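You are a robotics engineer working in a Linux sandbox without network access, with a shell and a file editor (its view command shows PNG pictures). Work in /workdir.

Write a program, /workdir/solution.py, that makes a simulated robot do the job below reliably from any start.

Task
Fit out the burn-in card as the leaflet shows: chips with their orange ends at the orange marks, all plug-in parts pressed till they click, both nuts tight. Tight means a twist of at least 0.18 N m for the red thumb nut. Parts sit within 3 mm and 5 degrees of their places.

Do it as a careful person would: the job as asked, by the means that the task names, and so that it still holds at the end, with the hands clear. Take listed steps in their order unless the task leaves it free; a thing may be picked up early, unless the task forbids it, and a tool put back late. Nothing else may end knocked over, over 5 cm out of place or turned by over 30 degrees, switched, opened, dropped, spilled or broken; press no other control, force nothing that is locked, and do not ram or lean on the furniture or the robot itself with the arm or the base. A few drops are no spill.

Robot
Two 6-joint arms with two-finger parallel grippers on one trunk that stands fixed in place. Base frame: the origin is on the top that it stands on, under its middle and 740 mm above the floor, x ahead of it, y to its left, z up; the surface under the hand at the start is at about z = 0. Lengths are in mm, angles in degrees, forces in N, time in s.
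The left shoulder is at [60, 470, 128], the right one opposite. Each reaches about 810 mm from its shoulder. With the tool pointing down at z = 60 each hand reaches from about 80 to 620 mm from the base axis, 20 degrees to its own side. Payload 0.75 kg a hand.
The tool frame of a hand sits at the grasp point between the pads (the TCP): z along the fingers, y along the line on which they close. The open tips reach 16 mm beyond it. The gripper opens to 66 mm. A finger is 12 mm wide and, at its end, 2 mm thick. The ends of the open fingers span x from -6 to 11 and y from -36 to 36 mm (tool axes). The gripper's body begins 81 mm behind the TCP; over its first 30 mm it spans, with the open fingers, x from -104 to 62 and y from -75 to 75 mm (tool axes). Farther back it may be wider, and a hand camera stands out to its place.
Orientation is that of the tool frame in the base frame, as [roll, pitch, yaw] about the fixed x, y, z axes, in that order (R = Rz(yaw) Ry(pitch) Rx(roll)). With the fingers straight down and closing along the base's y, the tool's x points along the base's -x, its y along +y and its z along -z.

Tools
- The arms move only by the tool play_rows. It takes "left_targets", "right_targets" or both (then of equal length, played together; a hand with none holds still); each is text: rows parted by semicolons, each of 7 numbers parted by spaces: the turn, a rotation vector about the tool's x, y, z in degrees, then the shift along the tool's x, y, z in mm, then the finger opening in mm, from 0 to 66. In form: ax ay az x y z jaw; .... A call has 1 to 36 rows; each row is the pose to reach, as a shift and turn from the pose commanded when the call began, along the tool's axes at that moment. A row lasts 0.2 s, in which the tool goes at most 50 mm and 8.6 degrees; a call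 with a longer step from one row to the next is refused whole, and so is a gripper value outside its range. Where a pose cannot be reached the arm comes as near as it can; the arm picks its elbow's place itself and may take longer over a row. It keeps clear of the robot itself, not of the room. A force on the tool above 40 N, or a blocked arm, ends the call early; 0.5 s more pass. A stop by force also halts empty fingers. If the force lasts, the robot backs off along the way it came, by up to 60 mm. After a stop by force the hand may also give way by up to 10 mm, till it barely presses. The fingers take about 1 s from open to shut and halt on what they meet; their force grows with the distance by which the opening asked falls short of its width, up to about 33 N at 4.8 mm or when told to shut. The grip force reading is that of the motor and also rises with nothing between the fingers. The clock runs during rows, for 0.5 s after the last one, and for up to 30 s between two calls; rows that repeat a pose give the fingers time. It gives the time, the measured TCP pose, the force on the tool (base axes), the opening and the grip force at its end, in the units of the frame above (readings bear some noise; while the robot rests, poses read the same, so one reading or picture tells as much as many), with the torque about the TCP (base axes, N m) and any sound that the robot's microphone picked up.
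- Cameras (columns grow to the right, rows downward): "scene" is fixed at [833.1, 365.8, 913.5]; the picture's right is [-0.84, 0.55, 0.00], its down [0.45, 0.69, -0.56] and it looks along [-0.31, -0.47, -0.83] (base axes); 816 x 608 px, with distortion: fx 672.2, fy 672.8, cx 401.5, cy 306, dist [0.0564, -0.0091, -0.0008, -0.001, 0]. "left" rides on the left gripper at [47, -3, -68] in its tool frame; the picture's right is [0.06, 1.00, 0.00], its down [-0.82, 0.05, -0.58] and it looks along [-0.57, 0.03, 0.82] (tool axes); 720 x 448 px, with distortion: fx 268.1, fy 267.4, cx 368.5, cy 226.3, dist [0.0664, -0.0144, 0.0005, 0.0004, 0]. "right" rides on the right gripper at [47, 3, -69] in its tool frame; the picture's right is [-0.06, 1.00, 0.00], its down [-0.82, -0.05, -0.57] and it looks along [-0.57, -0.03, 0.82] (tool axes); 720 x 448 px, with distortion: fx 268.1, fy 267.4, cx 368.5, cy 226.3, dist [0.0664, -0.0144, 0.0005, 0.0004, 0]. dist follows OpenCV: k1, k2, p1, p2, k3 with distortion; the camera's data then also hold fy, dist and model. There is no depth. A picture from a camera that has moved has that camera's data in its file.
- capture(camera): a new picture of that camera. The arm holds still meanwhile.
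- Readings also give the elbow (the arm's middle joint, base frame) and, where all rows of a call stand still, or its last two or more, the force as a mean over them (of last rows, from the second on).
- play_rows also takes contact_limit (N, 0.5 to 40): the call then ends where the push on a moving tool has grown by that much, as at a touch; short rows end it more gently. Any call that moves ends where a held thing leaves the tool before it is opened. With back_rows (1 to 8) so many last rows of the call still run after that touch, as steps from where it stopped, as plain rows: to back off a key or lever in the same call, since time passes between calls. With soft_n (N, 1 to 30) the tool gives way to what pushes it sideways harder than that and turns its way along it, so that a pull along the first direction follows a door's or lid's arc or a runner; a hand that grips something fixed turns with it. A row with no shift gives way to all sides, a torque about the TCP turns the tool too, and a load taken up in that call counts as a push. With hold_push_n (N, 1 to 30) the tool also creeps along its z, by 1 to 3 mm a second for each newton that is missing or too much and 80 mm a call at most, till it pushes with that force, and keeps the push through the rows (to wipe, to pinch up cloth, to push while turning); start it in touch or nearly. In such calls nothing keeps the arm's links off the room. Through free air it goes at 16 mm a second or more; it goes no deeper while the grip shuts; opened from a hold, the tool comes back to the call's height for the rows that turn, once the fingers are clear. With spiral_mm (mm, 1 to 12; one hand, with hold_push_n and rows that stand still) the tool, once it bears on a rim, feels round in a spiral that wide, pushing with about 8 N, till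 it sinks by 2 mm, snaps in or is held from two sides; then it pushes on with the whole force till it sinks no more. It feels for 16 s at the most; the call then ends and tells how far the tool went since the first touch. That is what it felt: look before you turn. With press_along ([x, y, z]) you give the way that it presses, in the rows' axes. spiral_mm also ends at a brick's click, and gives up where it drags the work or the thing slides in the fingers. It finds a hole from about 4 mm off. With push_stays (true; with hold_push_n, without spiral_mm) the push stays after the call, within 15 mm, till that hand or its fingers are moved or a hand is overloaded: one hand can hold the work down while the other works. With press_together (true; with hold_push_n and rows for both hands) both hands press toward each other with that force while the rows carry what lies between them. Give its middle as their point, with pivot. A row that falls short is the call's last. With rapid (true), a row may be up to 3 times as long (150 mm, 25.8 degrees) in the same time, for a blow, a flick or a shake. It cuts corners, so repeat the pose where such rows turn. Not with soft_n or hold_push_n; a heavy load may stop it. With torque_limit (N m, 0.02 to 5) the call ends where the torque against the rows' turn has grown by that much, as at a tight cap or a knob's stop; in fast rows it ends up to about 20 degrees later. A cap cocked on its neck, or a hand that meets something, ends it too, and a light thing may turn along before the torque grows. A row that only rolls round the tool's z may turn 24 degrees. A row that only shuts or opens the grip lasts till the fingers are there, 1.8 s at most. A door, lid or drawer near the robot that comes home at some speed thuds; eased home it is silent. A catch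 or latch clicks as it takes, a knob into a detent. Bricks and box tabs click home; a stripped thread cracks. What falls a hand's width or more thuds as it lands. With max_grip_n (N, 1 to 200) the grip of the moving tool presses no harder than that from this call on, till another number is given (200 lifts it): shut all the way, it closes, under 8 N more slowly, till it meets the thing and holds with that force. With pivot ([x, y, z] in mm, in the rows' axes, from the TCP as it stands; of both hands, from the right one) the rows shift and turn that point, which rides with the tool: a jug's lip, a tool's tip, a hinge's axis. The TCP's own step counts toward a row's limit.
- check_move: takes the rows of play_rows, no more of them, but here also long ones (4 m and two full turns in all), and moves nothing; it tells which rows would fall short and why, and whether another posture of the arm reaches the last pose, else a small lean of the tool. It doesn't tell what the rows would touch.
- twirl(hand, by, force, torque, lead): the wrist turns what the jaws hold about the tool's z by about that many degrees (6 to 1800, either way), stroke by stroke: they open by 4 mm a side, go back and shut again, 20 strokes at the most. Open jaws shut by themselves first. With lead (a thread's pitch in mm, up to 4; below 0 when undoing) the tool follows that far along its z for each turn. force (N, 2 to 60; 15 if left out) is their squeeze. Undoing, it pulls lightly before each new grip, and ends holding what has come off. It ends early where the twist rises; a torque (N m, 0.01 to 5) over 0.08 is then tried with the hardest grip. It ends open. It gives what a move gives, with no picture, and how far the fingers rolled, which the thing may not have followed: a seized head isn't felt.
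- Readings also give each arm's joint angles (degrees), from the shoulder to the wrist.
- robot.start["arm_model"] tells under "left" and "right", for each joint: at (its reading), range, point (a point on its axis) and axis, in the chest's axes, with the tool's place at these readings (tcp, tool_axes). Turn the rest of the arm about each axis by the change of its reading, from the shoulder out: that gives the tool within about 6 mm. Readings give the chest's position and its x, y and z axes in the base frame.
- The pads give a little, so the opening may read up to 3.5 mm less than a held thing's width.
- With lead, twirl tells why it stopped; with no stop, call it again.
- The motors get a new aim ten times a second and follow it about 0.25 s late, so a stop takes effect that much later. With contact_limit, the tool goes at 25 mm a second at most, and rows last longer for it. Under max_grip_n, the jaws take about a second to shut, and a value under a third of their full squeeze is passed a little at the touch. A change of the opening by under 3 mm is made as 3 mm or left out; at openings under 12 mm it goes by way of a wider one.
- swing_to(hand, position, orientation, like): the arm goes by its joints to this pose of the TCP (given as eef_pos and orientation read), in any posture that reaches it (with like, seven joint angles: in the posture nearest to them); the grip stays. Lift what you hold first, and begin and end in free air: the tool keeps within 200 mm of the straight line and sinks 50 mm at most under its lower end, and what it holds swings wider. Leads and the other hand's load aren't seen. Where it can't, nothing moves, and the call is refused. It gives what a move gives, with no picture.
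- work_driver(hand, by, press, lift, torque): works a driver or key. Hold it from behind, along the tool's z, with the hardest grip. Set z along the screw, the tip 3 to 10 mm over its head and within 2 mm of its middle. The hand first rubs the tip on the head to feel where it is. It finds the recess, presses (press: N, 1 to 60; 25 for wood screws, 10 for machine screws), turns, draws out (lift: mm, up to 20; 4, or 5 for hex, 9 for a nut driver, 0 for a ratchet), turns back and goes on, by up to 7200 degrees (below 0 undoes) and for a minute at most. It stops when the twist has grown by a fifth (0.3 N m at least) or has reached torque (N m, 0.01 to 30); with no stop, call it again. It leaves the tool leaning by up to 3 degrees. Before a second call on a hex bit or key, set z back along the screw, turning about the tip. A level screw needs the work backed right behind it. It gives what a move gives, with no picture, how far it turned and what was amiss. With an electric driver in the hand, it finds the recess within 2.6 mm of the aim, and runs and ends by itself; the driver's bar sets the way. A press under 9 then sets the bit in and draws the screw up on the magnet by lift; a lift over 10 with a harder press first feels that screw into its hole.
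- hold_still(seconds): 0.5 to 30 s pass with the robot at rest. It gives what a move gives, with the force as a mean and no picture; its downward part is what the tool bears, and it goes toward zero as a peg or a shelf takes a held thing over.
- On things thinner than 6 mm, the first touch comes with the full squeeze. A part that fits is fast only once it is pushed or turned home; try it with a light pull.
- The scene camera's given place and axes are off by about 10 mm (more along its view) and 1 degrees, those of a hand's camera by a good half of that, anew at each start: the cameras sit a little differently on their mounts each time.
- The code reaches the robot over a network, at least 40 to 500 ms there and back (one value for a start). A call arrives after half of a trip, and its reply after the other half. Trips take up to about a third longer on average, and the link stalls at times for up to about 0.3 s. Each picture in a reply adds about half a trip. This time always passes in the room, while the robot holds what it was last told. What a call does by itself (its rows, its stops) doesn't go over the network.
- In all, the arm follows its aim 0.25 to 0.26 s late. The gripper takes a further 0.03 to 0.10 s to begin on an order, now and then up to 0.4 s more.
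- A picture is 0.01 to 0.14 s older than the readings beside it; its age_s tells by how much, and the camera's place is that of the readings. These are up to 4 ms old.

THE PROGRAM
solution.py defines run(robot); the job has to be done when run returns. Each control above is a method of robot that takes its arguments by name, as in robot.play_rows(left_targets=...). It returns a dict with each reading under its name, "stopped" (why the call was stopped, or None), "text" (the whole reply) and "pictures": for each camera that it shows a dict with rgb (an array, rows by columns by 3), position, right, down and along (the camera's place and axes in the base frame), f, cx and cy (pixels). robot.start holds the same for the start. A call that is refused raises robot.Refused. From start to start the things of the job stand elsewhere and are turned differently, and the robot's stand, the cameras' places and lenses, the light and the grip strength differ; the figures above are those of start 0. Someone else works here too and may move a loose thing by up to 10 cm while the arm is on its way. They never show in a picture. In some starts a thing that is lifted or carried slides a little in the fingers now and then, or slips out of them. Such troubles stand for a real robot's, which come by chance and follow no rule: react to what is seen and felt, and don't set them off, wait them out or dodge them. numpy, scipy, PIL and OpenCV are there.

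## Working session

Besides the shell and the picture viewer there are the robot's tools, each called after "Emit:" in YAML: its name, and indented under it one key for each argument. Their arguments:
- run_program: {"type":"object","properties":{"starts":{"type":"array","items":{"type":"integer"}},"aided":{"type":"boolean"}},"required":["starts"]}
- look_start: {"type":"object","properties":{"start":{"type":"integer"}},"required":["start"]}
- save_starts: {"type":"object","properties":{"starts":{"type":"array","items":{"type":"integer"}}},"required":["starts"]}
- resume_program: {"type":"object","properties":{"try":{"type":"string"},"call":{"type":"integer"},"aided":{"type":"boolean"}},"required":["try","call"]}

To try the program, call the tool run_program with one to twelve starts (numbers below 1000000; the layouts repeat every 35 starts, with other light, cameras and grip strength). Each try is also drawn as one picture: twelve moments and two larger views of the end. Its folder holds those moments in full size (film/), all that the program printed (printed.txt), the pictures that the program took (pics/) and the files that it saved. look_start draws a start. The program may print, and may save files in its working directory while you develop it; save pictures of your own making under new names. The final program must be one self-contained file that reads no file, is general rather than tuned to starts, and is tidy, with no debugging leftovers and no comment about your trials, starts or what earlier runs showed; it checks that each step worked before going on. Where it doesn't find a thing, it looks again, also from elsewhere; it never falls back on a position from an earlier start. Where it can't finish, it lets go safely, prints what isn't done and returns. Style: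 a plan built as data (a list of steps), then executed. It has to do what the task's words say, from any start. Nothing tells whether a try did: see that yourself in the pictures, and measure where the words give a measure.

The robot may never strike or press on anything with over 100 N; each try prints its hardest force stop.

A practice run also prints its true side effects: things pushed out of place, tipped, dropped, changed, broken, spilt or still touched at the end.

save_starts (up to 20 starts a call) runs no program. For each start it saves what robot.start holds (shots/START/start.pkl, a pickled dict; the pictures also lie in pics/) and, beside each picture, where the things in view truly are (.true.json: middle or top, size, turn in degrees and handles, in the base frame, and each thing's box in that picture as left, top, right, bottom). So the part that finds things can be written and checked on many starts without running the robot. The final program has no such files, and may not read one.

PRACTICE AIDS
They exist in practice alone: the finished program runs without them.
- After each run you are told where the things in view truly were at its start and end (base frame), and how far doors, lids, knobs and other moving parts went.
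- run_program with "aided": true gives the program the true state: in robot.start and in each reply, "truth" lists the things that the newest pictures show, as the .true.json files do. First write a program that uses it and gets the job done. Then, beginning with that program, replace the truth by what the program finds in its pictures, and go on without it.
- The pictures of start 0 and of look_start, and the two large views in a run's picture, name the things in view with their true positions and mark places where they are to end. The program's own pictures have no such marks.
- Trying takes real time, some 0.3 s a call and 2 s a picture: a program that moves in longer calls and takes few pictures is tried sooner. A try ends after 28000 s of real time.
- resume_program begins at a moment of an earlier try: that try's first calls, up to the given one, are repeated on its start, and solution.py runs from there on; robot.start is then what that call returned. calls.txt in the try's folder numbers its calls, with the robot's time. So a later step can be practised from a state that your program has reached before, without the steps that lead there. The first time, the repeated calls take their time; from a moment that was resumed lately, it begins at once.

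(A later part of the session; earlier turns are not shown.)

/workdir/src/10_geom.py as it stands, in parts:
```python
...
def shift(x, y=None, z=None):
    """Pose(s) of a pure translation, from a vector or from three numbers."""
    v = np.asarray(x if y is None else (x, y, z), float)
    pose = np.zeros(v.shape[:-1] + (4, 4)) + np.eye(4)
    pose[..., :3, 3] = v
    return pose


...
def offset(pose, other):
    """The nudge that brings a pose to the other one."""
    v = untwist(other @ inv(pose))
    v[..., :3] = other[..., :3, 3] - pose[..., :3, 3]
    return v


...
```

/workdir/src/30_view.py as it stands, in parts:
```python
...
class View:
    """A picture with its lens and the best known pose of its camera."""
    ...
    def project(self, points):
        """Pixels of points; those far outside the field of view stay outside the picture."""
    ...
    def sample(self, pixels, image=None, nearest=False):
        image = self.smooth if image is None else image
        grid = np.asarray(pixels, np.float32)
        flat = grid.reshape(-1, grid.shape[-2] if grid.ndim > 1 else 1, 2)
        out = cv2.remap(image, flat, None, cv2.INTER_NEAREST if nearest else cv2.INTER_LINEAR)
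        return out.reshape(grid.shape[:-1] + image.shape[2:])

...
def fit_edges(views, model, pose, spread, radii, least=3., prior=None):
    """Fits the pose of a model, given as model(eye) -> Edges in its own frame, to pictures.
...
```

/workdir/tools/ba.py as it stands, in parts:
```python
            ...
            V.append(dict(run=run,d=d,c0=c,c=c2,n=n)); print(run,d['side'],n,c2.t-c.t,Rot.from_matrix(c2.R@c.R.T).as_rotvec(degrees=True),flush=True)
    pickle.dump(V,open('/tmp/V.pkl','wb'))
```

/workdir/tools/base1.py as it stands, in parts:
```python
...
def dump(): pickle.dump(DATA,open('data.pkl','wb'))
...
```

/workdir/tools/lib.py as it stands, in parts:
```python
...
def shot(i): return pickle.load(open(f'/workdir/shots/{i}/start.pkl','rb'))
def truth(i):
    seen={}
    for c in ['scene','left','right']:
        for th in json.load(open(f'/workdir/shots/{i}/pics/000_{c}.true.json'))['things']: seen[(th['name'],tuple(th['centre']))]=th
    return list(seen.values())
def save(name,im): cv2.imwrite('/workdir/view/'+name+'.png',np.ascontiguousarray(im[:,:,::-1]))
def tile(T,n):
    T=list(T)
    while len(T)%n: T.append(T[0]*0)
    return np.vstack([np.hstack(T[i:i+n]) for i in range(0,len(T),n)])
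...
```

```bash
cd /workdir; cat tools/lib.py; echo ------; cat tools/base1.py; echo ------; cat tools/fing2.py; echo -----; cat tools/grip.py
```

```text
import glob,pickle,json,sys,os,time
for _f in sorted(glob.glob('/workdir/src/[0-9]*.py')): exec(compile(open(_f).read(),_f,'exec'))
np.set_printoptions(precision=2,suppress=True,linewidth=200)
def shot(i): return pickle.load(open(f'/workdir/shots/{i}/start.pkl','rb'))
def truth(i):
    seen={}
    for c in ['scene','left','right']:
        for th in json.load(open(f'/workdir/shots/{i}/pics/000_{c}.true.json'))['things']: seen[(th['name'],tuple(th['centre']))]=th
    return list(seen.values())
def save(name,im): cv2.imwrite('/workdir/view/'+name+'.png',np.ascontiguousarray(im[:,:,::-1]))
def tile(T,n):
    T=list(T)
    while len(T)%n: T.append(T[0]*0)
    return np.vstack([np.hstack(T[i:i+n]) for i in range(0,len(T),n)])
def dots(im,uv,col=(255,0,0),s=1,r=1):
    for u in np.reshape(uv,(-1,2)):
        if np.abs(u).max()<3000: cv2.circle(im,(int(((u[0]+.5)*s-.5)*16),int(((u[1]+.5)*s-.5)*16)),int(16*r),col,-1,cv2.LINE_AA,4)
    return im
def reading(r,side):
    T=shift(r[side+'_eef_pos']); T[:3,:3]=Rotation.from_euler('xyz',r[side+'_orientation'],degrees=True).as_matrix(); return T
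SH={'left':np.array([60,470,128.]),'right':np.array([60,-470,128.])}
------
def ori(R): return [float(v) for v in Rot.from_matrix(R).as_euler('xyz',degrees=True)]
def reach(side,p,R,m=3):
    q=ik(side,p,R); return q is not None and np.all(q>LO+m) and np.all(q<HI-m) and q[2]>22
def swing(a,p,R):
    q=ik(a.side,p,R); s=SIGN[a.side]
    r=a.robot.swing_to(hand=a.side,position=[float(v) for v in p],orientation=ori(R),like=[s*q[0],q[1],0,q[2],s*q[3],q[4],s*q[5]]); a.take(r); a.cp=np.array(p,float); a.cR=R
    print('swing',r['time'],a.p-p,rv(a.R@R.T),r['stopped'])
DATA=[]
def rec(a,tag='',pic=True,cam=None):
    d=dict(side=a.side,tag=tag,cp=a.cp.copy(),cR=a.cR.copy(),jaw=a.jaw,r={k:v for k,v in a.r.items() if k not in('pictures','arm_model')})
    if pic:
        c=a.robot.capture(camera=cam or a.side); d['pic']=c['pictures'][cam or a.side]; d['truth']=c.get('truth')
    DATA.append(d)
def dump(): pickle.dump(DATA,open('data.pkl','wb'))
def campose(target,dist,R):
    """tool position that shows target in the free upper part of the picture"""
    d=R@np.array([-np.sin(np.radians(18)),0,np.cos(np.radians(18))])
    return np.array(target)-dist*d-R@np.array([47,0,-68.])
------
from lib import *
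OO=pickle.load(open('/tmp/O.pkl','rb'))
M={'right':twist([46.95,2.75,-68.7,-26.9,-28.5,90.2]),'left':twist([47.2,-2.7,-67.7,-28.1,-26.5,83.63])}
SIG=np.r_[.01,[3]*5,6,6,6,.6,.6,.6,6,6,3,.4,.4,1.5]
I=[]
for (run,side),O in OO.items():
    cams=np.array([o['cam'] for o in O]); seen=inv(cams)@np.array([o['fit'][0] for o in O])
    Q=inverse(SH[side],cams@inv(M[side])); cov=np.array([np.linalg.inv(o['fit'][1]) for o in O])
    W=np.linalg.inv(np.linalg.cholesky(cov+np.diag([.25,.25,.25,.05,.05,.05])**2))
    def res(x):
        C=shift(SH[side])@twist(x[12:18])@forward(np.zeros(3),Q+x[:6])@M[side]@twist(x[6:12])@seen
        return np.r_[(W@offset(shift(425,-20,0),C)[:,:,None]).ravel(),x/SIG]
    s=least_squares(res,np.zeros(18),loss='soft_l1'); c=np.linalg.inv(s.jac.T@s.jac)[6:12,6:12]
    D=pickle.load(open(f'/workdir/runs/{run}/data.pkl','rb'))
    pics=[(View(d['pic']),d['r'][side+'_grip_width']) for d in D if d['tag']=='jaw' and d['side']==side and d['jaw']>10]
    I.append(dict(side=side,m=s.x[6:12].copy(),m0=s.x[6:12].copy(),W=np.linalg.inv(np.linalg.cholesky(c)),pics=pics)); print(run,side,s.x[6:12],np.sqrt(np.diag(c)))
# per finger: A(x,y,z) B(x,y,z) C(x,y) at z=-22, E(x,y) at z=-35 ; tip edge A'-B shares A up to a y shift
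f0=np.array([6,2,16,-4,0,16,17,12,-18,2,2.])
F=np.r_[f0,f0]
def fmodel(F,w):
    o=[]
    for s,f in ((-1,F[:11]),(1,F[11:])):
        P=lambda x,y,z:np.array([x,s*(w/2+y),z])
        A=P(*f[:3]);B=P(*f[3:6]);C=P(f[6],f[7],-22);E=P(f[8],f[9],-35);A2=P(f[0],f[1]-f[10],f[2])
        o+=[Edges.line(A,C,[1,s,1],14,(-.33,)*3,.9),Edges.line(A2,B,[0,-s,.5],5,(-.33,)*3,.7),Edges.line(B,E,[-.5,-s,0],14,(-.33,)*3,.9)]
    return Edges.join(o)
for rad in (25,15,10,6,4,3,2,2):
    obs=[]
    for k,inst in enumerate(I):
        for v,w in inst['pics']:
            v.pose=M[inst['side']]@twist(inst['m']); e=fmodel(F,w); n,f,st,vis=seek_edges(v,e,rad); good=vis&(st>6)
            obs.append((k,v,w,v.project(e.points)+n*f[:,None],n,good))
    def res(x):
        r=[]
        for k,v,w,uv,n,good in obs:
            v.pose=M[I[k]['side']]@twist(x[22+6*k:28+6*k]); r.append((((v.project(fmodel(x[:22],w).points)-uv)*n).sum(1)[good])/max(.5,rad/5))
        return np.concatenate(r+[3*inst['W']@(x[22+6*k:28+6*k]-inst['m0']) for k,inst in enumerate(I)]+[(x[:22]-np.r_[f0,f0])/3])
    s=least_squares(res,np.r_[F,np.ravel([i['m'] for i in I])],loss='soft_l1',max_nfev=12); F=s.x[:22]
    for k,i in enumerate(I): i['m']=s.x[22+6*k:28+6*k]
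    print(rad,np.median(np.abs(s.fun)).round(2),F)
for i in I: print(i['m'],i['m']-i['m0'])
T=[]
for k,v,w,uv,n,good in obs[::6]:
    v.pose=M[I[k]['side']]@twist(I[k]['m']); T.append(dots(v.rgb.copy(),v.project(fmodel(F,w).points))[140:,100:620])
save('a',tile(T[:6],3))
-----
from lib import *
OO=pickle.load(open('/tmp/O.pkl','rb'))
M={'right':twist([46.95,2.75,-68.7,-26.9,-28.5,90.2]),'left':twist([47.2,-2.7,-67.7,-28.1,-26.5,83.63])}
SIG=np.r_[.01,[3]*5,6,6,6,.6,.6,.6,6,6,3,.4,.4,1.5]
CAL={}
for side in('left','right'):
    O=OO['007_start17',side]
    cams=np.array([o['cam'] for o in O]); seen=inv(cams)@np.array([o['fit'][0] for o in O])
    Q=inverse(SH[side],cams@inv(M[side])); cov=np.array([np.linalg.inv(o['fit'][1]) for o in O])
    W=np.linalg.inv(np.linalg.cholesky(cov+np.diag([.25,.25,.25,.05,.05,.05])**2))
    def res(x):
        C=shift(SH[side])@twist(x[12:18])@forward(np.zeros(3),Q+x[:6])@M[side]@twist(x[6:12])@seen
        return np.r_[(W@offset(shift(425,-20,0),C)[:,:,None]).ravel(),x/SIG]
    CAL[side]=least_squares(res,np.zeros(18),loss='soft_l1').x
def tool(side,T): x=CAL[side]; return shift(SH[side])@twist(x[12:18])@forward(np.zeros(3),inverse(SH[side],T)+x[:6])
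def view(d):
    v=View(d['pic']); s=d['side']; v.pose=tool(s,v.pose@inv(M[s]))@M[s]@twist(CAL[s][6:12]); return v
D=pickle.load(open('/workdir/runs/007_start17/data.pkl','rb'))
if __name__=='__main__':
  G=[d for d in D if d['tag']=='grip']; T=[]
  for d,ax in ((G[0],0),(G[2],1)):
    v=view(d); Tl=tool('left',reading(d['other'],'left')); S=3.2
    a,z=np.meshgrid(np.arange(-120,100,1/S),np.arange(-230,30,1/S)); P=np.zeros(a.shape+(3,)); P[...,ax]=a; P[...,2]=z
    if ax==0: P[...,1]=np.sign(carry(inv(Tl),v.eye)[1])*np.where(z>-62,36,0)
    im=v.sample(v.project(carry(Tl,P))); im=(255*(im/255)**.6).astype(np.uint8)
    for k in range(-120,100,20): cv2.line(im,(int((k+120)*S),0),(int((k+120)*S),900),(255,60,60),1); cv2.putText(im,str(k),(int((k+120)*S)+2,12),0,.4,(255,255,0))
    for k in range(-220,30,20): cv2.line(im,(0,int((k+230)*S)),(900,int((k+230)*S)),(255,60,60),1); cv2.putText(im,str(k),(2,int((k+230)*S)-2),0,.4,(255,255,0))
    T.append(im); print(carry(inv(Tl),v.eye))
  save('a',np.hstack(T))
```

```bash
cd /workdir; cat tools/base0.py; echo -----; cat tools/ba.py | head -40; echo ----; cat start0/pics/000_scene.json; cat shots/3/pics/000_scene.true.json | head -c 2500
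```

```text
import numpy as np, cv2, pickle, time
from scipy.spatial.transform import Rotation as Rot
np.set_printoptions(precision=1,suppress=True,linewidth=200)
DOWN=np.diag([-1.,1.,-1.])
def rz(a): return Rot.from_euler('z',a,degrees=True).as_matrix()
def ry(a): return Rot.from_euler('y',a,degrees=True).as_matrix()
def rx(a): return Rot.from_euler('x',a,degrees=True).as_matrix()
def rpy(o): return Rot.from_euler('xyz',o,degrees=True).as_matrix()
def rv(R): return Rot.from_matrix(R).as_rotvec(degrees=True)
def vr(v): return Rot.from_rotvec(v,degrees=True).as_matrix()
LOG=[]
class Arm:
    def __init__(s,robot,side):
        s.robot=robot; s.side=side; s.take(robot.start); s.cp=s.p.copy(); s.cR=s.R.copy(); s.jaw=66.
    def take(s,r):
        s.r=r; s.p=np.array(r[s.side+'_eef_pos']); s.R=rpy(r[s.side+'_orientation']); s.f=np.array(r[s.side+'_ft_force']); s.w=r[s.side+'_grip_width']; s.q=np.array(r[s.side+'_joint angles'])
    def rows(s,poses):
        return '; '.join(' '.join('%.3f'%v for v in [*rv(s.cR.T@R),*(s.cR.T@(p-s.cp)),j]) for p,R,j in poses)
    def play(s,poses,**k):
        r=s.robot.play_rows(**{s.side+'_targets':s.rows(poses)},**k); s.take(r)
        s.cp,s.cR,s.jaw=poses[-1]
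        return r
    def go(s,p=None,R=None,jaw=None,step=40,turn=8,hold=0,say=True,**k):
        p=s.cp if p is None else np.array(p,float); R=s.cR if R is None else R; jaw=s.jaw if jaw is None else jaw
        w=rv(s.cR.T@R); n=max(1,int(np.ceil(max(np.linalg.norm(p-s.cp)/step,np.linalg.norm(w)/turn))))
        poses=[(s.cp+(p-s.cp)*i/n,s.cR@vr(w*i/n),jaw) for i in range(1,n+1)]+[(p,R,jaw)]*hold
        for i in range(0,len(poses),36):
            r=s.play(poses[i:i+36],**k)
            if r['stopped']: break
        if say: print(s.side,'t',r['time'],'cmd',p,'err',s.p-p,'rot',rv(s.R@R.T),'f',s.f,'w',s.w,'q',s.q,r['stopped'])
        return r
def snap(robot,cam,tag):
    r=robot.capture(camera=cam)
    pickle.dump(r,open(tag+'.pkl','wb'))
    return r
-----
import sys; sys.path.insert(0,'/workdir/tools')
from geo import *
from scipy.optimize import least_squares
from scipy.ndimage import map_coordinates
np.set_printoptions(precision=2,suppress=True,linewidth=200)
ZB=14.
names=['hw','hb','ux','ul','uw','rx','ry','rl','rw','fx','f1','f2','fl','fw','jx','j1','j2','jl','jw','kx','ky','kl','kw','ox','ol','ow','pl','pw']
G0=dict(hw=9,hb=6,ux=-55,uy=50,ul=42,uw=34,rx=8,ry=50,rl=36,rw=26,fx=64,f1=-100,f2=-58,fl=21,fw=32,jx=64,j1=-8,j2=34,jl=32,jw=21,kx=64,ky=94,kl=30,kw=38,ox=-30,ol=5.5,ow=30,pl=187,pw=266)
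def rects(g):
    o=[]
    for k in (-1.5,-.5,.5,1.5):
        o+=[('b',g['ux'],k*g['uy'],g['ul'],g['uw'],g['hb']),('w',g['rx'],k*g['ry'],g['rl'],g['rw'],g['hw']),('o',g['ox'],k*g['uy'],g['ol'],g['ow'],0)]
    o+=[('w',g['fx'],g[k],g['fl'],g['fw'],g['hw']) for k in('f1','f2')]+[('w',g['jx'],g[k],g['jl'],g['jw'],g['hw']) for k in('j1','j2')]+[('w',g['kx'],g['ky'],g['kl'],g['kw'],g['hw']),('p',0,0,g['pl'],g['pw'],0)]
    return o
W={'w':np.array([.5,0,.5]),'b':np.array([0,-1.,0]),'o':np.array([1.,-.5,-.5]),'p':np.array([-1.,1,0])}
def model(g,eye,facing=None):
    P=[];T=[];N=[];C=[];F=[]
    for kind,x,y,l,w,h in rects(g):
        for n in ([1,0],[-1,0],[0,1],[0,-1]):
            n=np.array(n+[0.]); t=np.array([-n[1],n[0],0]); c=np.array([x,y,ZB+h])+n*[l/2,w/2,0]
            f=(eye-c)@n>0 if facing is None else facing[len(F)]; F.append(f)
            if kind=='b' and f: c[2]=ZB
            m={'p':24,'o':3 if n[0] else 1}.get(kind,4)
            for s in (np.arange(m)+.5)/m-.5:
                P.append(c+t*s*.85*(w if n[0] else l)); T.append(t); N.append(n); C.append(W[kind]*(0 if (kind=='p' and f) or (kind=='o' and n[0]<0) else 1))
    return np.array(P),np.array(T),np.array(N),np.array(C),F
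def measure(cam,img,ok,P,T,N,C,r):
    uv=cam.proj(P); t=cam.proj(P+T*.5)-uv; t/=np.linalg.norm(t,axis=1)[:,None]; n=np.c_[-t[:,1],t[:,0]]
    n*=np.sign(((cam.proj(P+N*.5)-uv)*n).sum(1))[:,None]
    s=np.arange(-r-1,r+1.01,.5); prof=0
    for k in (-1.5,0,1.5):
        q=(uv[:,None]+n[:,None]*s[None,:,None]+k*t[:,None]).astype(np.float32)
        prof=prof+cv2.remap(img,q[...,0],q[...,1],cv2.INTER_LINEAR)/3
    good=cv2.remap(ok,q[...,0],q[...,1],cv2.INTER_NEAREST).min(1)>0
    v=(prof*C[:,None]).sum(2); d=v[:,:-2]-v[:,2:]; s=s[1:-1]
    i=np.clip((d*np.exp(-.5*(s/(r*1.))**2)).argmax(1),1,len(s)-2); a=np.arange(len(P))
    for _ in range(2): i=np.clip(i+(d[a,i+1]>d[a,i])-(d[a,i-1]>d[a,i])*1,1,len(s)-2)
    y0,y1,y2=d[a,i-1],d[a,i],d[a,i+1]; off=s[i]+.5*np.clip(.5*(y0-y2)/np.minimum(y0-2*y1+y2,-1e-6),-1,1)
    good&=(y1>4)&(y1>=y0)&(y1>=y2)&((P-cam.t)@cam.R[:,2]>20)&(np.abs(((P-cam.t)@cam.R)[:,:2]).max(1)<1.6*((P-cam.t)@cam.R[:,2]))
    return uv+n*off[:,None],n,good
----
{"position": [833.1, 365.8, 913.5], "right": [-0.8379, 0.5459, 0.0], "down": [0.4523, 0.6942, -0.5599], "along": [-0.3057, -0.4691, -0.8285], "f": 672.2, "cx": 401.5, "cy": 306.0, "fy": 672.8, "dist": [0.0564, -0.0091, -0.0008, -0.001, 0], "model": "radial", "age_s": 0.09}{"time_s": 0.0, "things": [{"name": "burn-in card", "centre": [475.0, -170.0, 46.0], "size": [270.0, 190.0, 92.0], "yaw": 90.0, "tilt": 0, "foot_top_z": [0.0, 92.0], "box": [297, 209, 498, 391]}, {"name": "heat sink", "centre": [469.0, -577.0, 22.0], "size": [36.0, 44.0, 28.0], "yaw": 111.0, "tilt": 0, "foot_top_z": [8.0, 36.0], "box": [238, 158, 270, 188]}, {"name": "heat sink", "centre": [613.0, -548.0, 22.0], "size": [36.0, 44.0, 28.0], "yaw": 29.0, "tilt": 0, "foot_top_z": [8.0, 36.0], "box": [176, 200, 213, 230]}, {"name": "heat sink",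 "centre": [449.0, -447.0, 22.0], "size": [36.0, 44.0, 28.0], "yaw": -101.0, "tilt": 0, "foot_top_z": [8.0, 36.0], "box": [288, 187, 321, 219]}, {"name": "heat sink", "centre": [472.0, -373.0, 22.0], "size": [36.0, 44.0, 28.0], "yaw": 144.0, "tilt": 0, "foot_top_z": [8.0, 36.0], "box": [308, 215, 330, 245]}, {"name": "clamp bar", "centre": [380.0, 140.0, 21.0], "size": [262.0, 20.0, 10.0], "yaw": 90.0, "tilt": 0, "foot_top_z": [16.0, 26.0], "box": [515, 327, 676, 456]}, {"name": "chip carrier", "centre": [528.0, -575.0, 16.0], "size": [26.0, 34.0, 15.0], "yaw": -20.0, "tilt": 0, "foot_top_z": [8.0, 23.0], "box": [220, 180, 239, 200]}, {"name": "chip carrier", "centre": [556.0, -492.0, 16.0], "size": [26.0, 34.0, 15.0], "yaw": 34.0, "tilt": 0, "foot_top_z": [8.0, 23.0], "box": [228, 212, 253, 229]}, {"name": "chip carrier", "centre": [617.0, -439.0, 16.0], "size": [26.0, 34.0, 15.0], "yaw": 113.0, "tilt": 0, "foot_top_z": [8.0, 23.0], "box": [214, 242, 240, 264]}, {"name": "chip carrier", "centre": [494.0, -503.0, 16.0], "size": [26.0, 34.0, 15.0], "yaw": -131.0, "tilt": 0, "foot_top_z": [8.0, 23.0], "box": [255, 194, 277, 209]}, {"name": "yellow load module", "centre": [367.0, -494.0, 17.0], "size": [18.0, 28.0, 28.0], "yaw": -13.0, "tilt": 90, "foot_top_z": [8.0, 26.0], "box": [314, 162, 336, 183]}, {"name": "red load module", "centre": [368.0, -442.0, 17.0], "size": [18.0, 28.0, 28.0], "yaw": -145.0, "tilt": 90, "foot_top_z": [8.0, 26.0], "box": [332, 177, 351, 196]}, {"name": "white load module", "centre": [252.0, -462.0, 9.0], "size": [18.0, 28.0, 28.0], "yaw": 58.0, "tilt": 90, "foot_top_z": [0.0, 18.0], "box": [374, 150, 390, 167]}, {"name": "blue load module", "centre": [410.0, -505.0, 22.0], "size": [18.0, 28.0, 28.0], "yaw": 90.0, "tilt": 0, "foot_top_z": [8.0,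 36.0], "box": [293, 166, 313, 189]}, {"name": "orange fuse holder", "centre": [537.0, 228.0, 15.0], "size": [24.0, 13.0, 26.0], "yaw": 139.0, "tilt": 90,
```

View /workdir/start0/pics/000_scene.png

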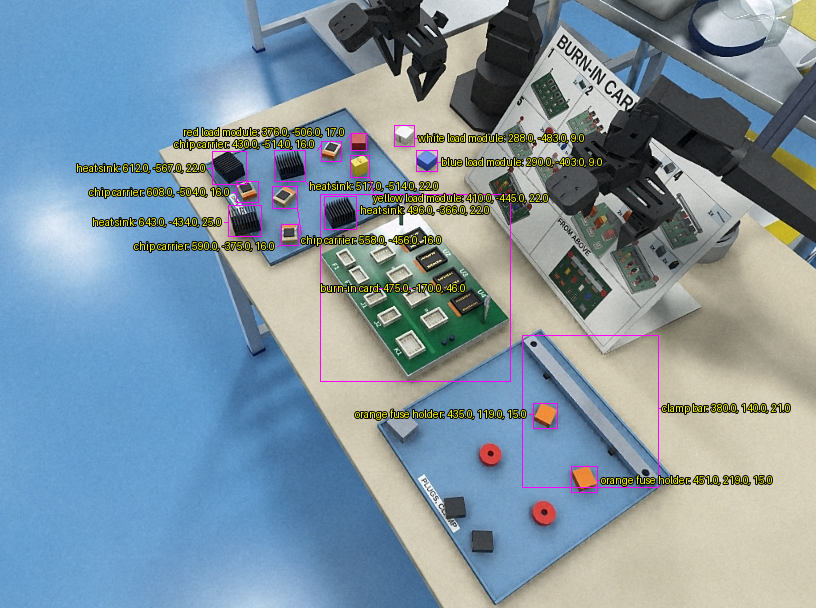

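```bash
cd /workdir/tools; cat > t.py <<'E'
from lib import *
T=[]
for i in range(35):
    s=shot(i); v=View(s['pictures']['scene']); c=[t for t in truth(i) if t['name']=='burn-in card'][0]['centre']
    # ortho view of the leaflet's plane
    a,b=np.meshgrid(np.arange(-260,260,1.7),np.arange(330,-30,-1.7))
    P=np.stack([c[0]-95-100-b*.5,c[1]+a+ 0*a,b*.866],-1)
    im=v.sample(v.project(P),v.rgb); cv2.putText(im,str(i),(2,14),0,.5,(255,0,0),2); T.append(im)
save('a',tile(T,6))
E
python t.py
```

```text
(no output)
```

View /workdir/view/a.png

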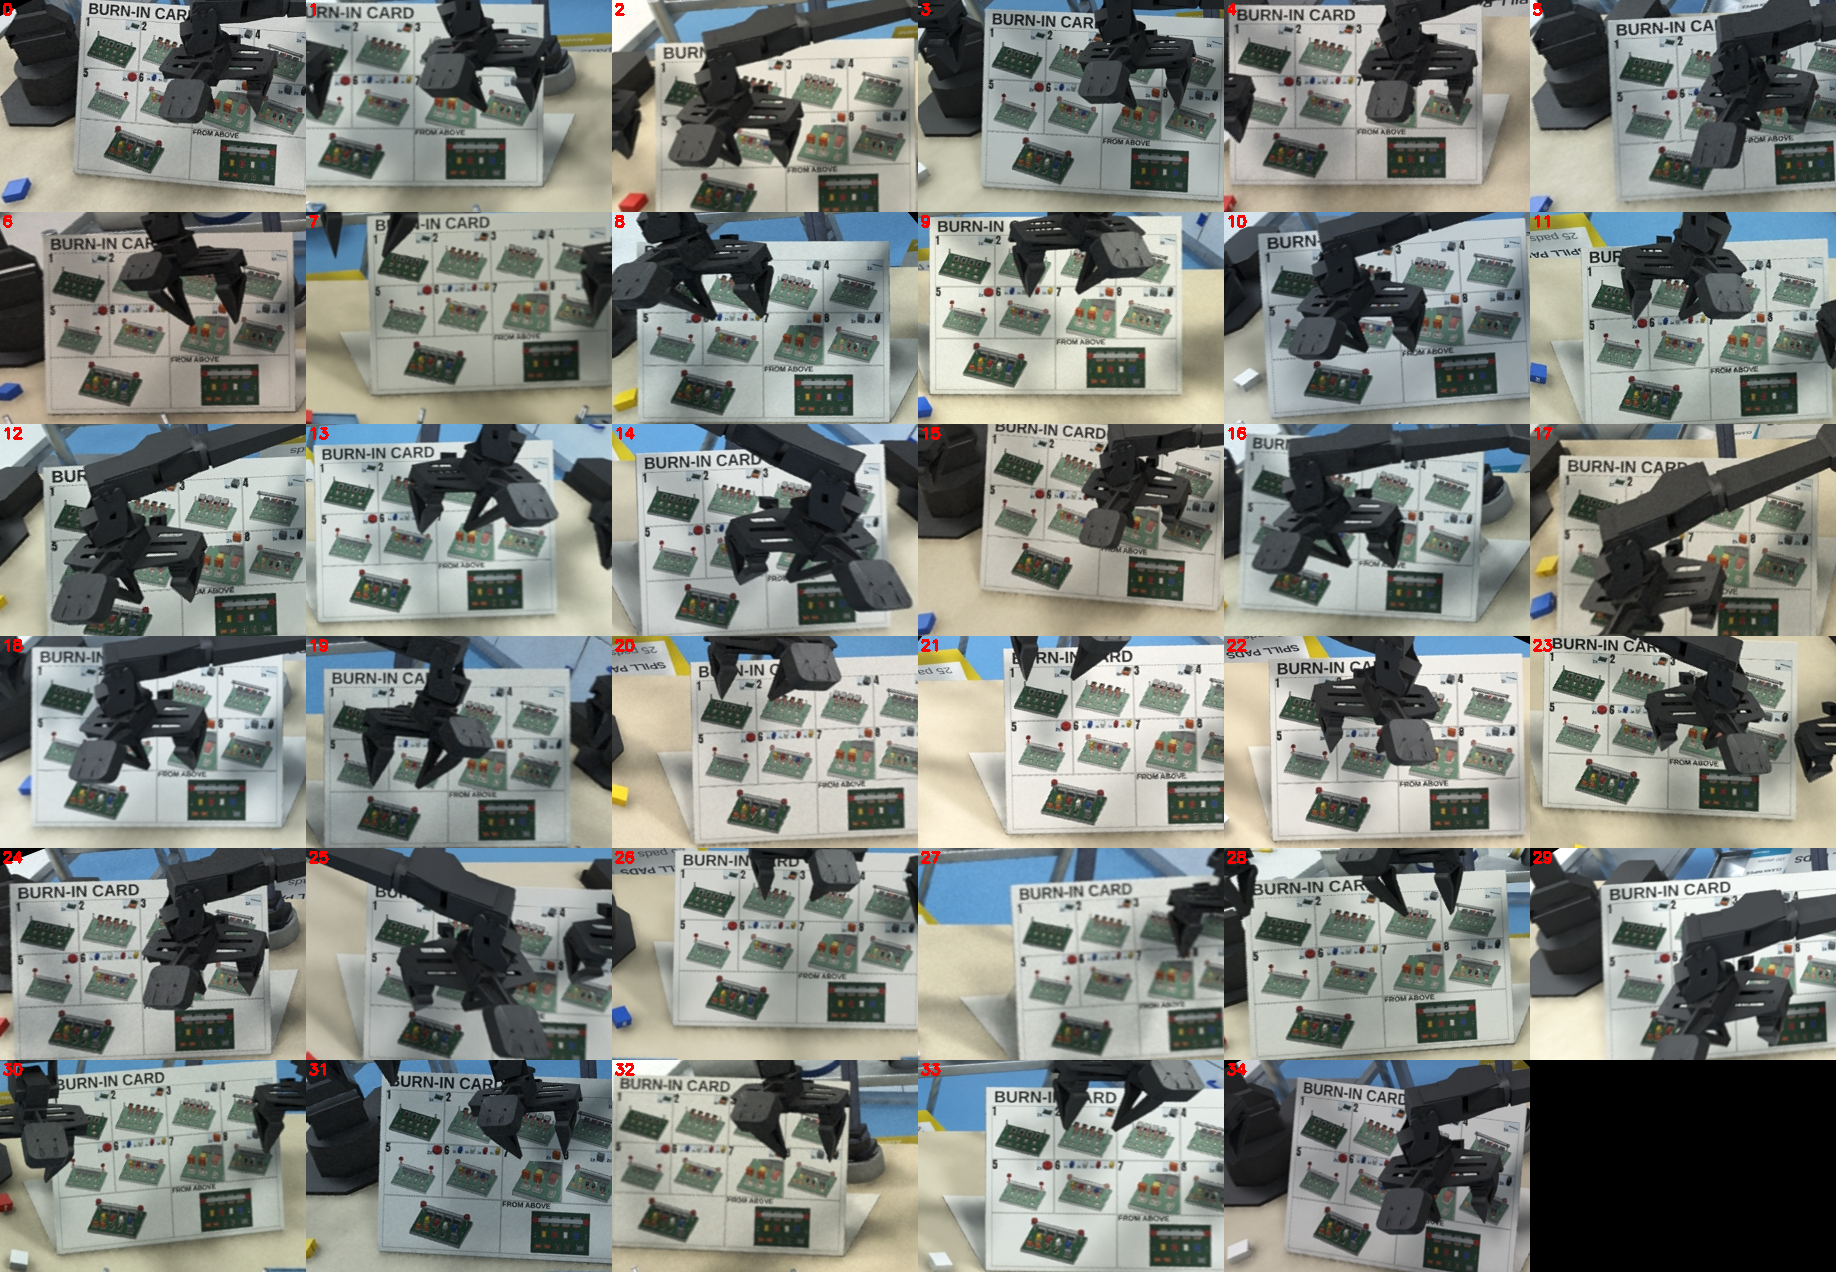

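```bash
cd /workdir/tools; cat > t.py <<'E'
from lib import *
D=pickle.load(open('/workdir/runs/006_start8/data.pkl','rb'))
P=[d for d in D if d['tag']=='part']; print(len(P))
T=[d['pic']['rgb'][0:260,200:540] for d in P]
save('a',tile(T,5))
D=pickle.load(open('/workdir/runs/007_start17/data.pkl','rb'))
L=[d for d in D if d['tag']=='leaf']; print([(d['side'],d['pic']['rgb'].shape) for d in L], [d['tag'] for d in D])
save('b',tile([cv2.resize(d['pic']['rgb'],(720,448)) for d in L],2))
E
python t.py
```

```text
32
[('right', (448, 720, 3)), ('right', (448, 720, 3)), ('right', (448, 720, 3)), ('right', (448, 720, 3))] ['jaw', 'jaw', 'jaw', 'card', 'card', 'card', 'card', 'card', 'card', 'card', 'card', 'card', 'card', 'jaw', 'jaw', 'jaw', 'card', 'card', 'card', 'card', 'card', 'card', 'card', 'card', 'card', 'card', 'grip', 'grip', 'grip', 'grip', 'grip', 'grip', 'leaf', 'leaf', 'leaf', 'leaf', 'touch', 'press', 'press', 'press', 'press', 'press', 'press', 'press', 'push']
```

View /workdir/view/a.png

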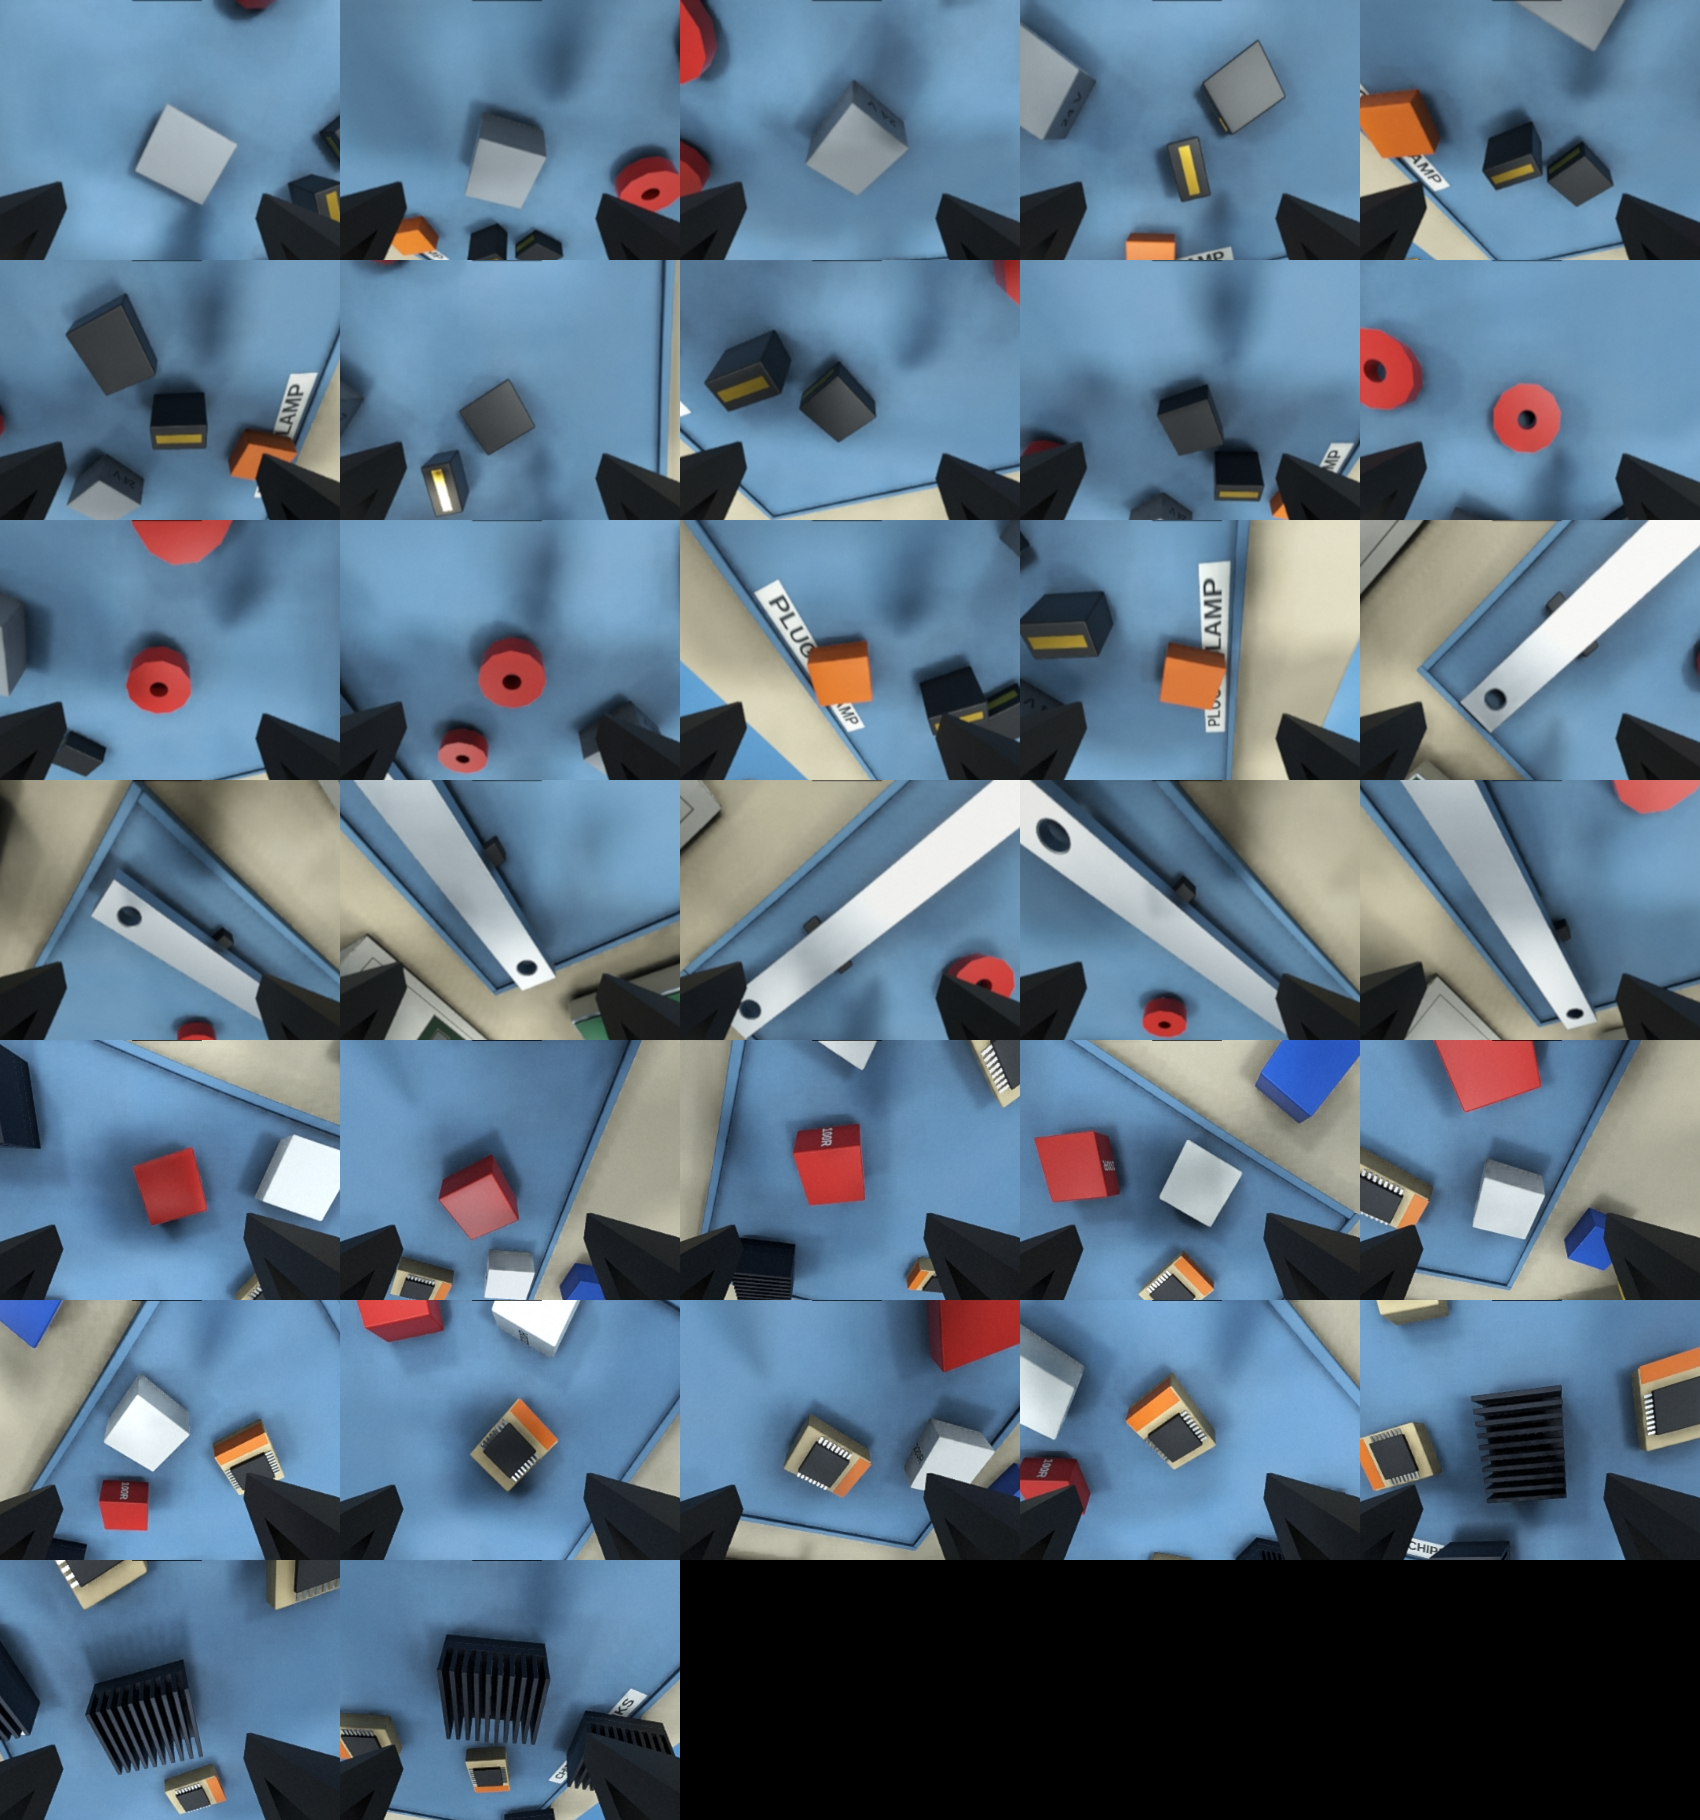

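View /workdir/view/b.png

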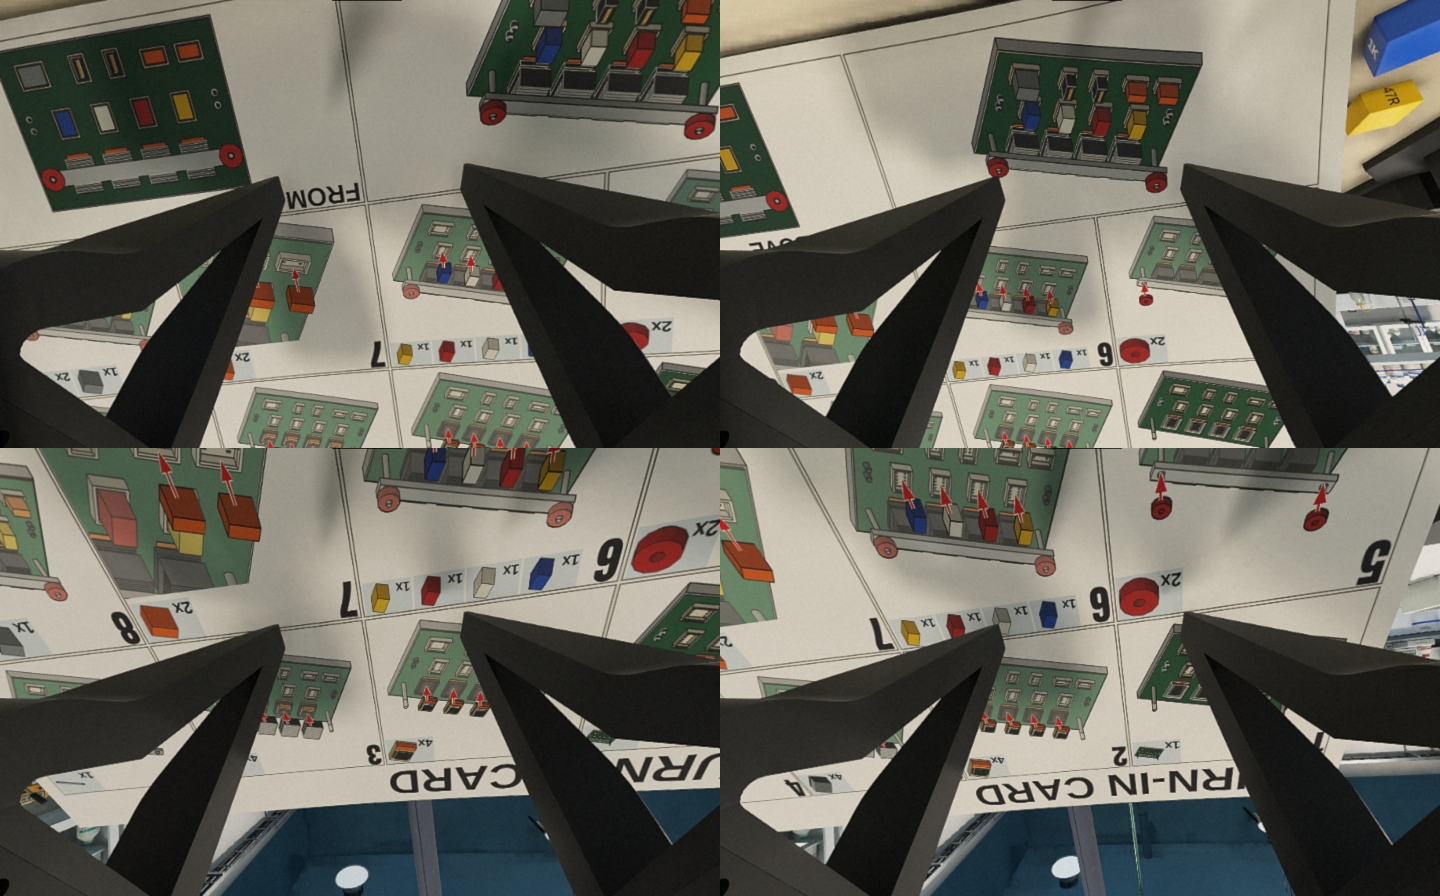

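```bash
cd /workdir/tools
cat > t.py <<'E'
from lib import *
s=shot(0); print(s.keys()); print(json.dumps(s['arm_model']['left'])[:900])
print({(tuple(np.round(shot(i)['chest position'])),)+tuple(np.round(shot(i)['arm_model']['left']['joints'][1]['point']+shot(i)['arm_model']['right']['joints'][1]['point'],1)) for i in range(35)} if 'joints' in s['arm_model']['left'] else '')
E
python t.py
cat > t2.py <<'E'
from lib import *
T=[];V={}
for i in range(35):
    s=shot(i); v=View(s['pictures']['scene']); c=[t for t in truth(i) if t['name']=='burn-in card'][0]['centre']
    C=shift(c[0],c[1],0); best=None
    for dx in (-15,0,15):
      for dy in (-15,0,15):
        f=fit_edges([v],card_edges,shift(dx,dy,0)@C,[15,15,10,1,1,1],(10,6,3,2))
        if best is None or f.hits>best.hits: best=f
    v.pose=C@inv(best.pose)@v.pose; V[i]=(v.pose,c)
    print(i,best.hits,best.seen,offset(C,best.pose).round(1),end=' | ' if i%2==0 else '\n')
    a,b=np.meshgrid(np.arange(-760,620,3.),np.arange(60,760,3.))
    im=v.sample(v.project(np.stack([b,a,0*a+9],-1)),v.rgb); cv2.putText(im,str(i),(2,14),0,.5,(255,0,0),2); T.append(im)
pickle.dump(V,open('/tmp/V.pkl','wb'))
save('a',tile(T[:24],4))
E
python t2.py
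```

```text
dict_keys(['stopped', 'text', 'time', 'left_eef_pos', 'left_orientation', 'left_ft_force', 'left_wrist_torque', 'left_grip_width', 'left_grasp_force', 'left_joint angles', 'left_elbow', 'right_eef_pos', 'right_orientation', 'right_ft_force', 'right_wrist_torque', 'right_grip_width', 'right_grasp_force', 'right_joint angles', 'right_elbow', 'chest position', 'chest axes', 'pictures', 'arm_model'])
{"at": [63.88, 39.72, 0.0, 31.59, 0.06, 109.7, 63.55], "range": [[-175.0, 175.0], [-104.0, 70.0], [0.0, 0.0], [2.0, 178.0], [-175.0, 175.0], [-105.0, 126.0], [-175.0, 175.0]], "point": [[60.0, 470.0, -48.0], [60.0, 470.0, 0.0], [60.0, 470.0, 0.0], [164.6, 256.7, 192.7], [248.0, 86.6, 256.8], [289.7, 1.6, 288.9], [288.8, 3.2, 184.2]], "axis": [[0.0, 0.0, -1.0], [0.8979, 0.4403, 0.0], [0.0, 0.0, 0.0], [0.8979, 0.4403, 0.0], [-0.417, 0.8505, -0.3205], [0.898, 0.4399, -0.0011], [0.0086, -0.0152, 0.9998]], "slides": [false, false, false, false, false, false, false], "tcp": [288.0, 4.6, 89.2], "tool_axes": [[-1.0, 0.0052, 0.0079], [0.0053, 0.9999, 0.0152], [-0.0078, 0.0152, -0.9999]]}

0 300 312 [ 0.9 16.4 20.  -0.2 -0.5 -0.6] | 1 277 312 [-0.9  0.1 32.9 -1.1  0.1 -0.2]
2 269 312 [22.5  8.9 -2.8  0.1 -1.5 -0.2] | 3 250 312 [ 4.2 18.  14.3  0.3  0.2 -0.3]
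4 307 312 [ 0.9 -5.6 31.3 -0.3  0.4  0.4] | 5 308 312 [ 9.7 29.8 15.7  0.8  0.2  0.4]
6 307 312 [-2.3  5.   0.5  0.9  0.5  0.3] | 7 298 312 [ -2.5 -13.2  21.1   0.2   0.5   0.9]
8 300 312 [  4.8 -10.6  -5.7   0.4   0.1   0.4] | 9 295 312 [11.8 -1.2 20.8  0.7 -0.2 -0.7]
10 112 312 [-14.1 -17.8 -19.2  -3.4  -4.    2.5] | 11 293 312 [ 6.5  7.5 -1.7 -0.2 -0.3 -0.1]
12 286 312 [20.1  5.8  4.   0.5 -0.8  0.8] | 13 299 312 [ 5.8 -2.5 -5.6 -0.2 -0.8  0.7]
14 296 312 [14.5 -0.5 14.2  0.1 -1.  -0.6] | 15 309 312 [-14.6  -6.3  22.4  -0.9   0.   -0.8]
16 265 312 [  6.8 -24.    3.1  -1.   -0.7  -0.2] | 17 295 312 [ 9.3 -1.1 16.1  0.1 -0.9  0.4]
18 247 312 [ 3.   3.8 20.1 -0.3 -0.2 -0.6] | 19 186 312 [-10.2  20.2 -14.    0.2  -0.5  -0.1]
20 294 312 [10.7 -8.1  4.1 -0.3 -0.5 -0.1] | 21 296 312 [  5.9 -13.2  34.8   0.7  -0.5   0.3]
22 298 312 [-7.2 24.3 13.1  0.8 -0.   0.5] | 23 293 312 [-17.   24.1  18.3   1.1  -0.6   0.9]
24 267 312 [  0.9  -1.4 -11.6   0.2  -0.   -0.2] | 25 301 312 [-0.9 11.9 -8.6 -0.3 -0.7  0.2]
26 304 312 [-15.2   2.3  12.6  -0.2   0.8  -0.9] | 27 309 312 [23.5  1.   0.9 -0.1 -0.6 -0.1]
28 290 312 [12.1 -6.6 -8.1 -0.  -1.1 -0.2] | 29 309 312 [ 26.8   2.1 -11.    0.6  -1.3   0.3]
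30 300 312 [-21.2 -12.1   3.1  -0.7   0.7   0.5] | 31 262 312 [-5.   1.5 18.4 -0.   0.1 -0.2]
32 311 312 [-6.4 -1.  -7.1 -0.4 -0.6 -0.8] | 33 297 312 [15.9  3.2  5.7  0.3 -1.  -0.4]
34 281 312 [ 11.5 -13.6  -7.6  -0.   -0.6   0.6] | 
```

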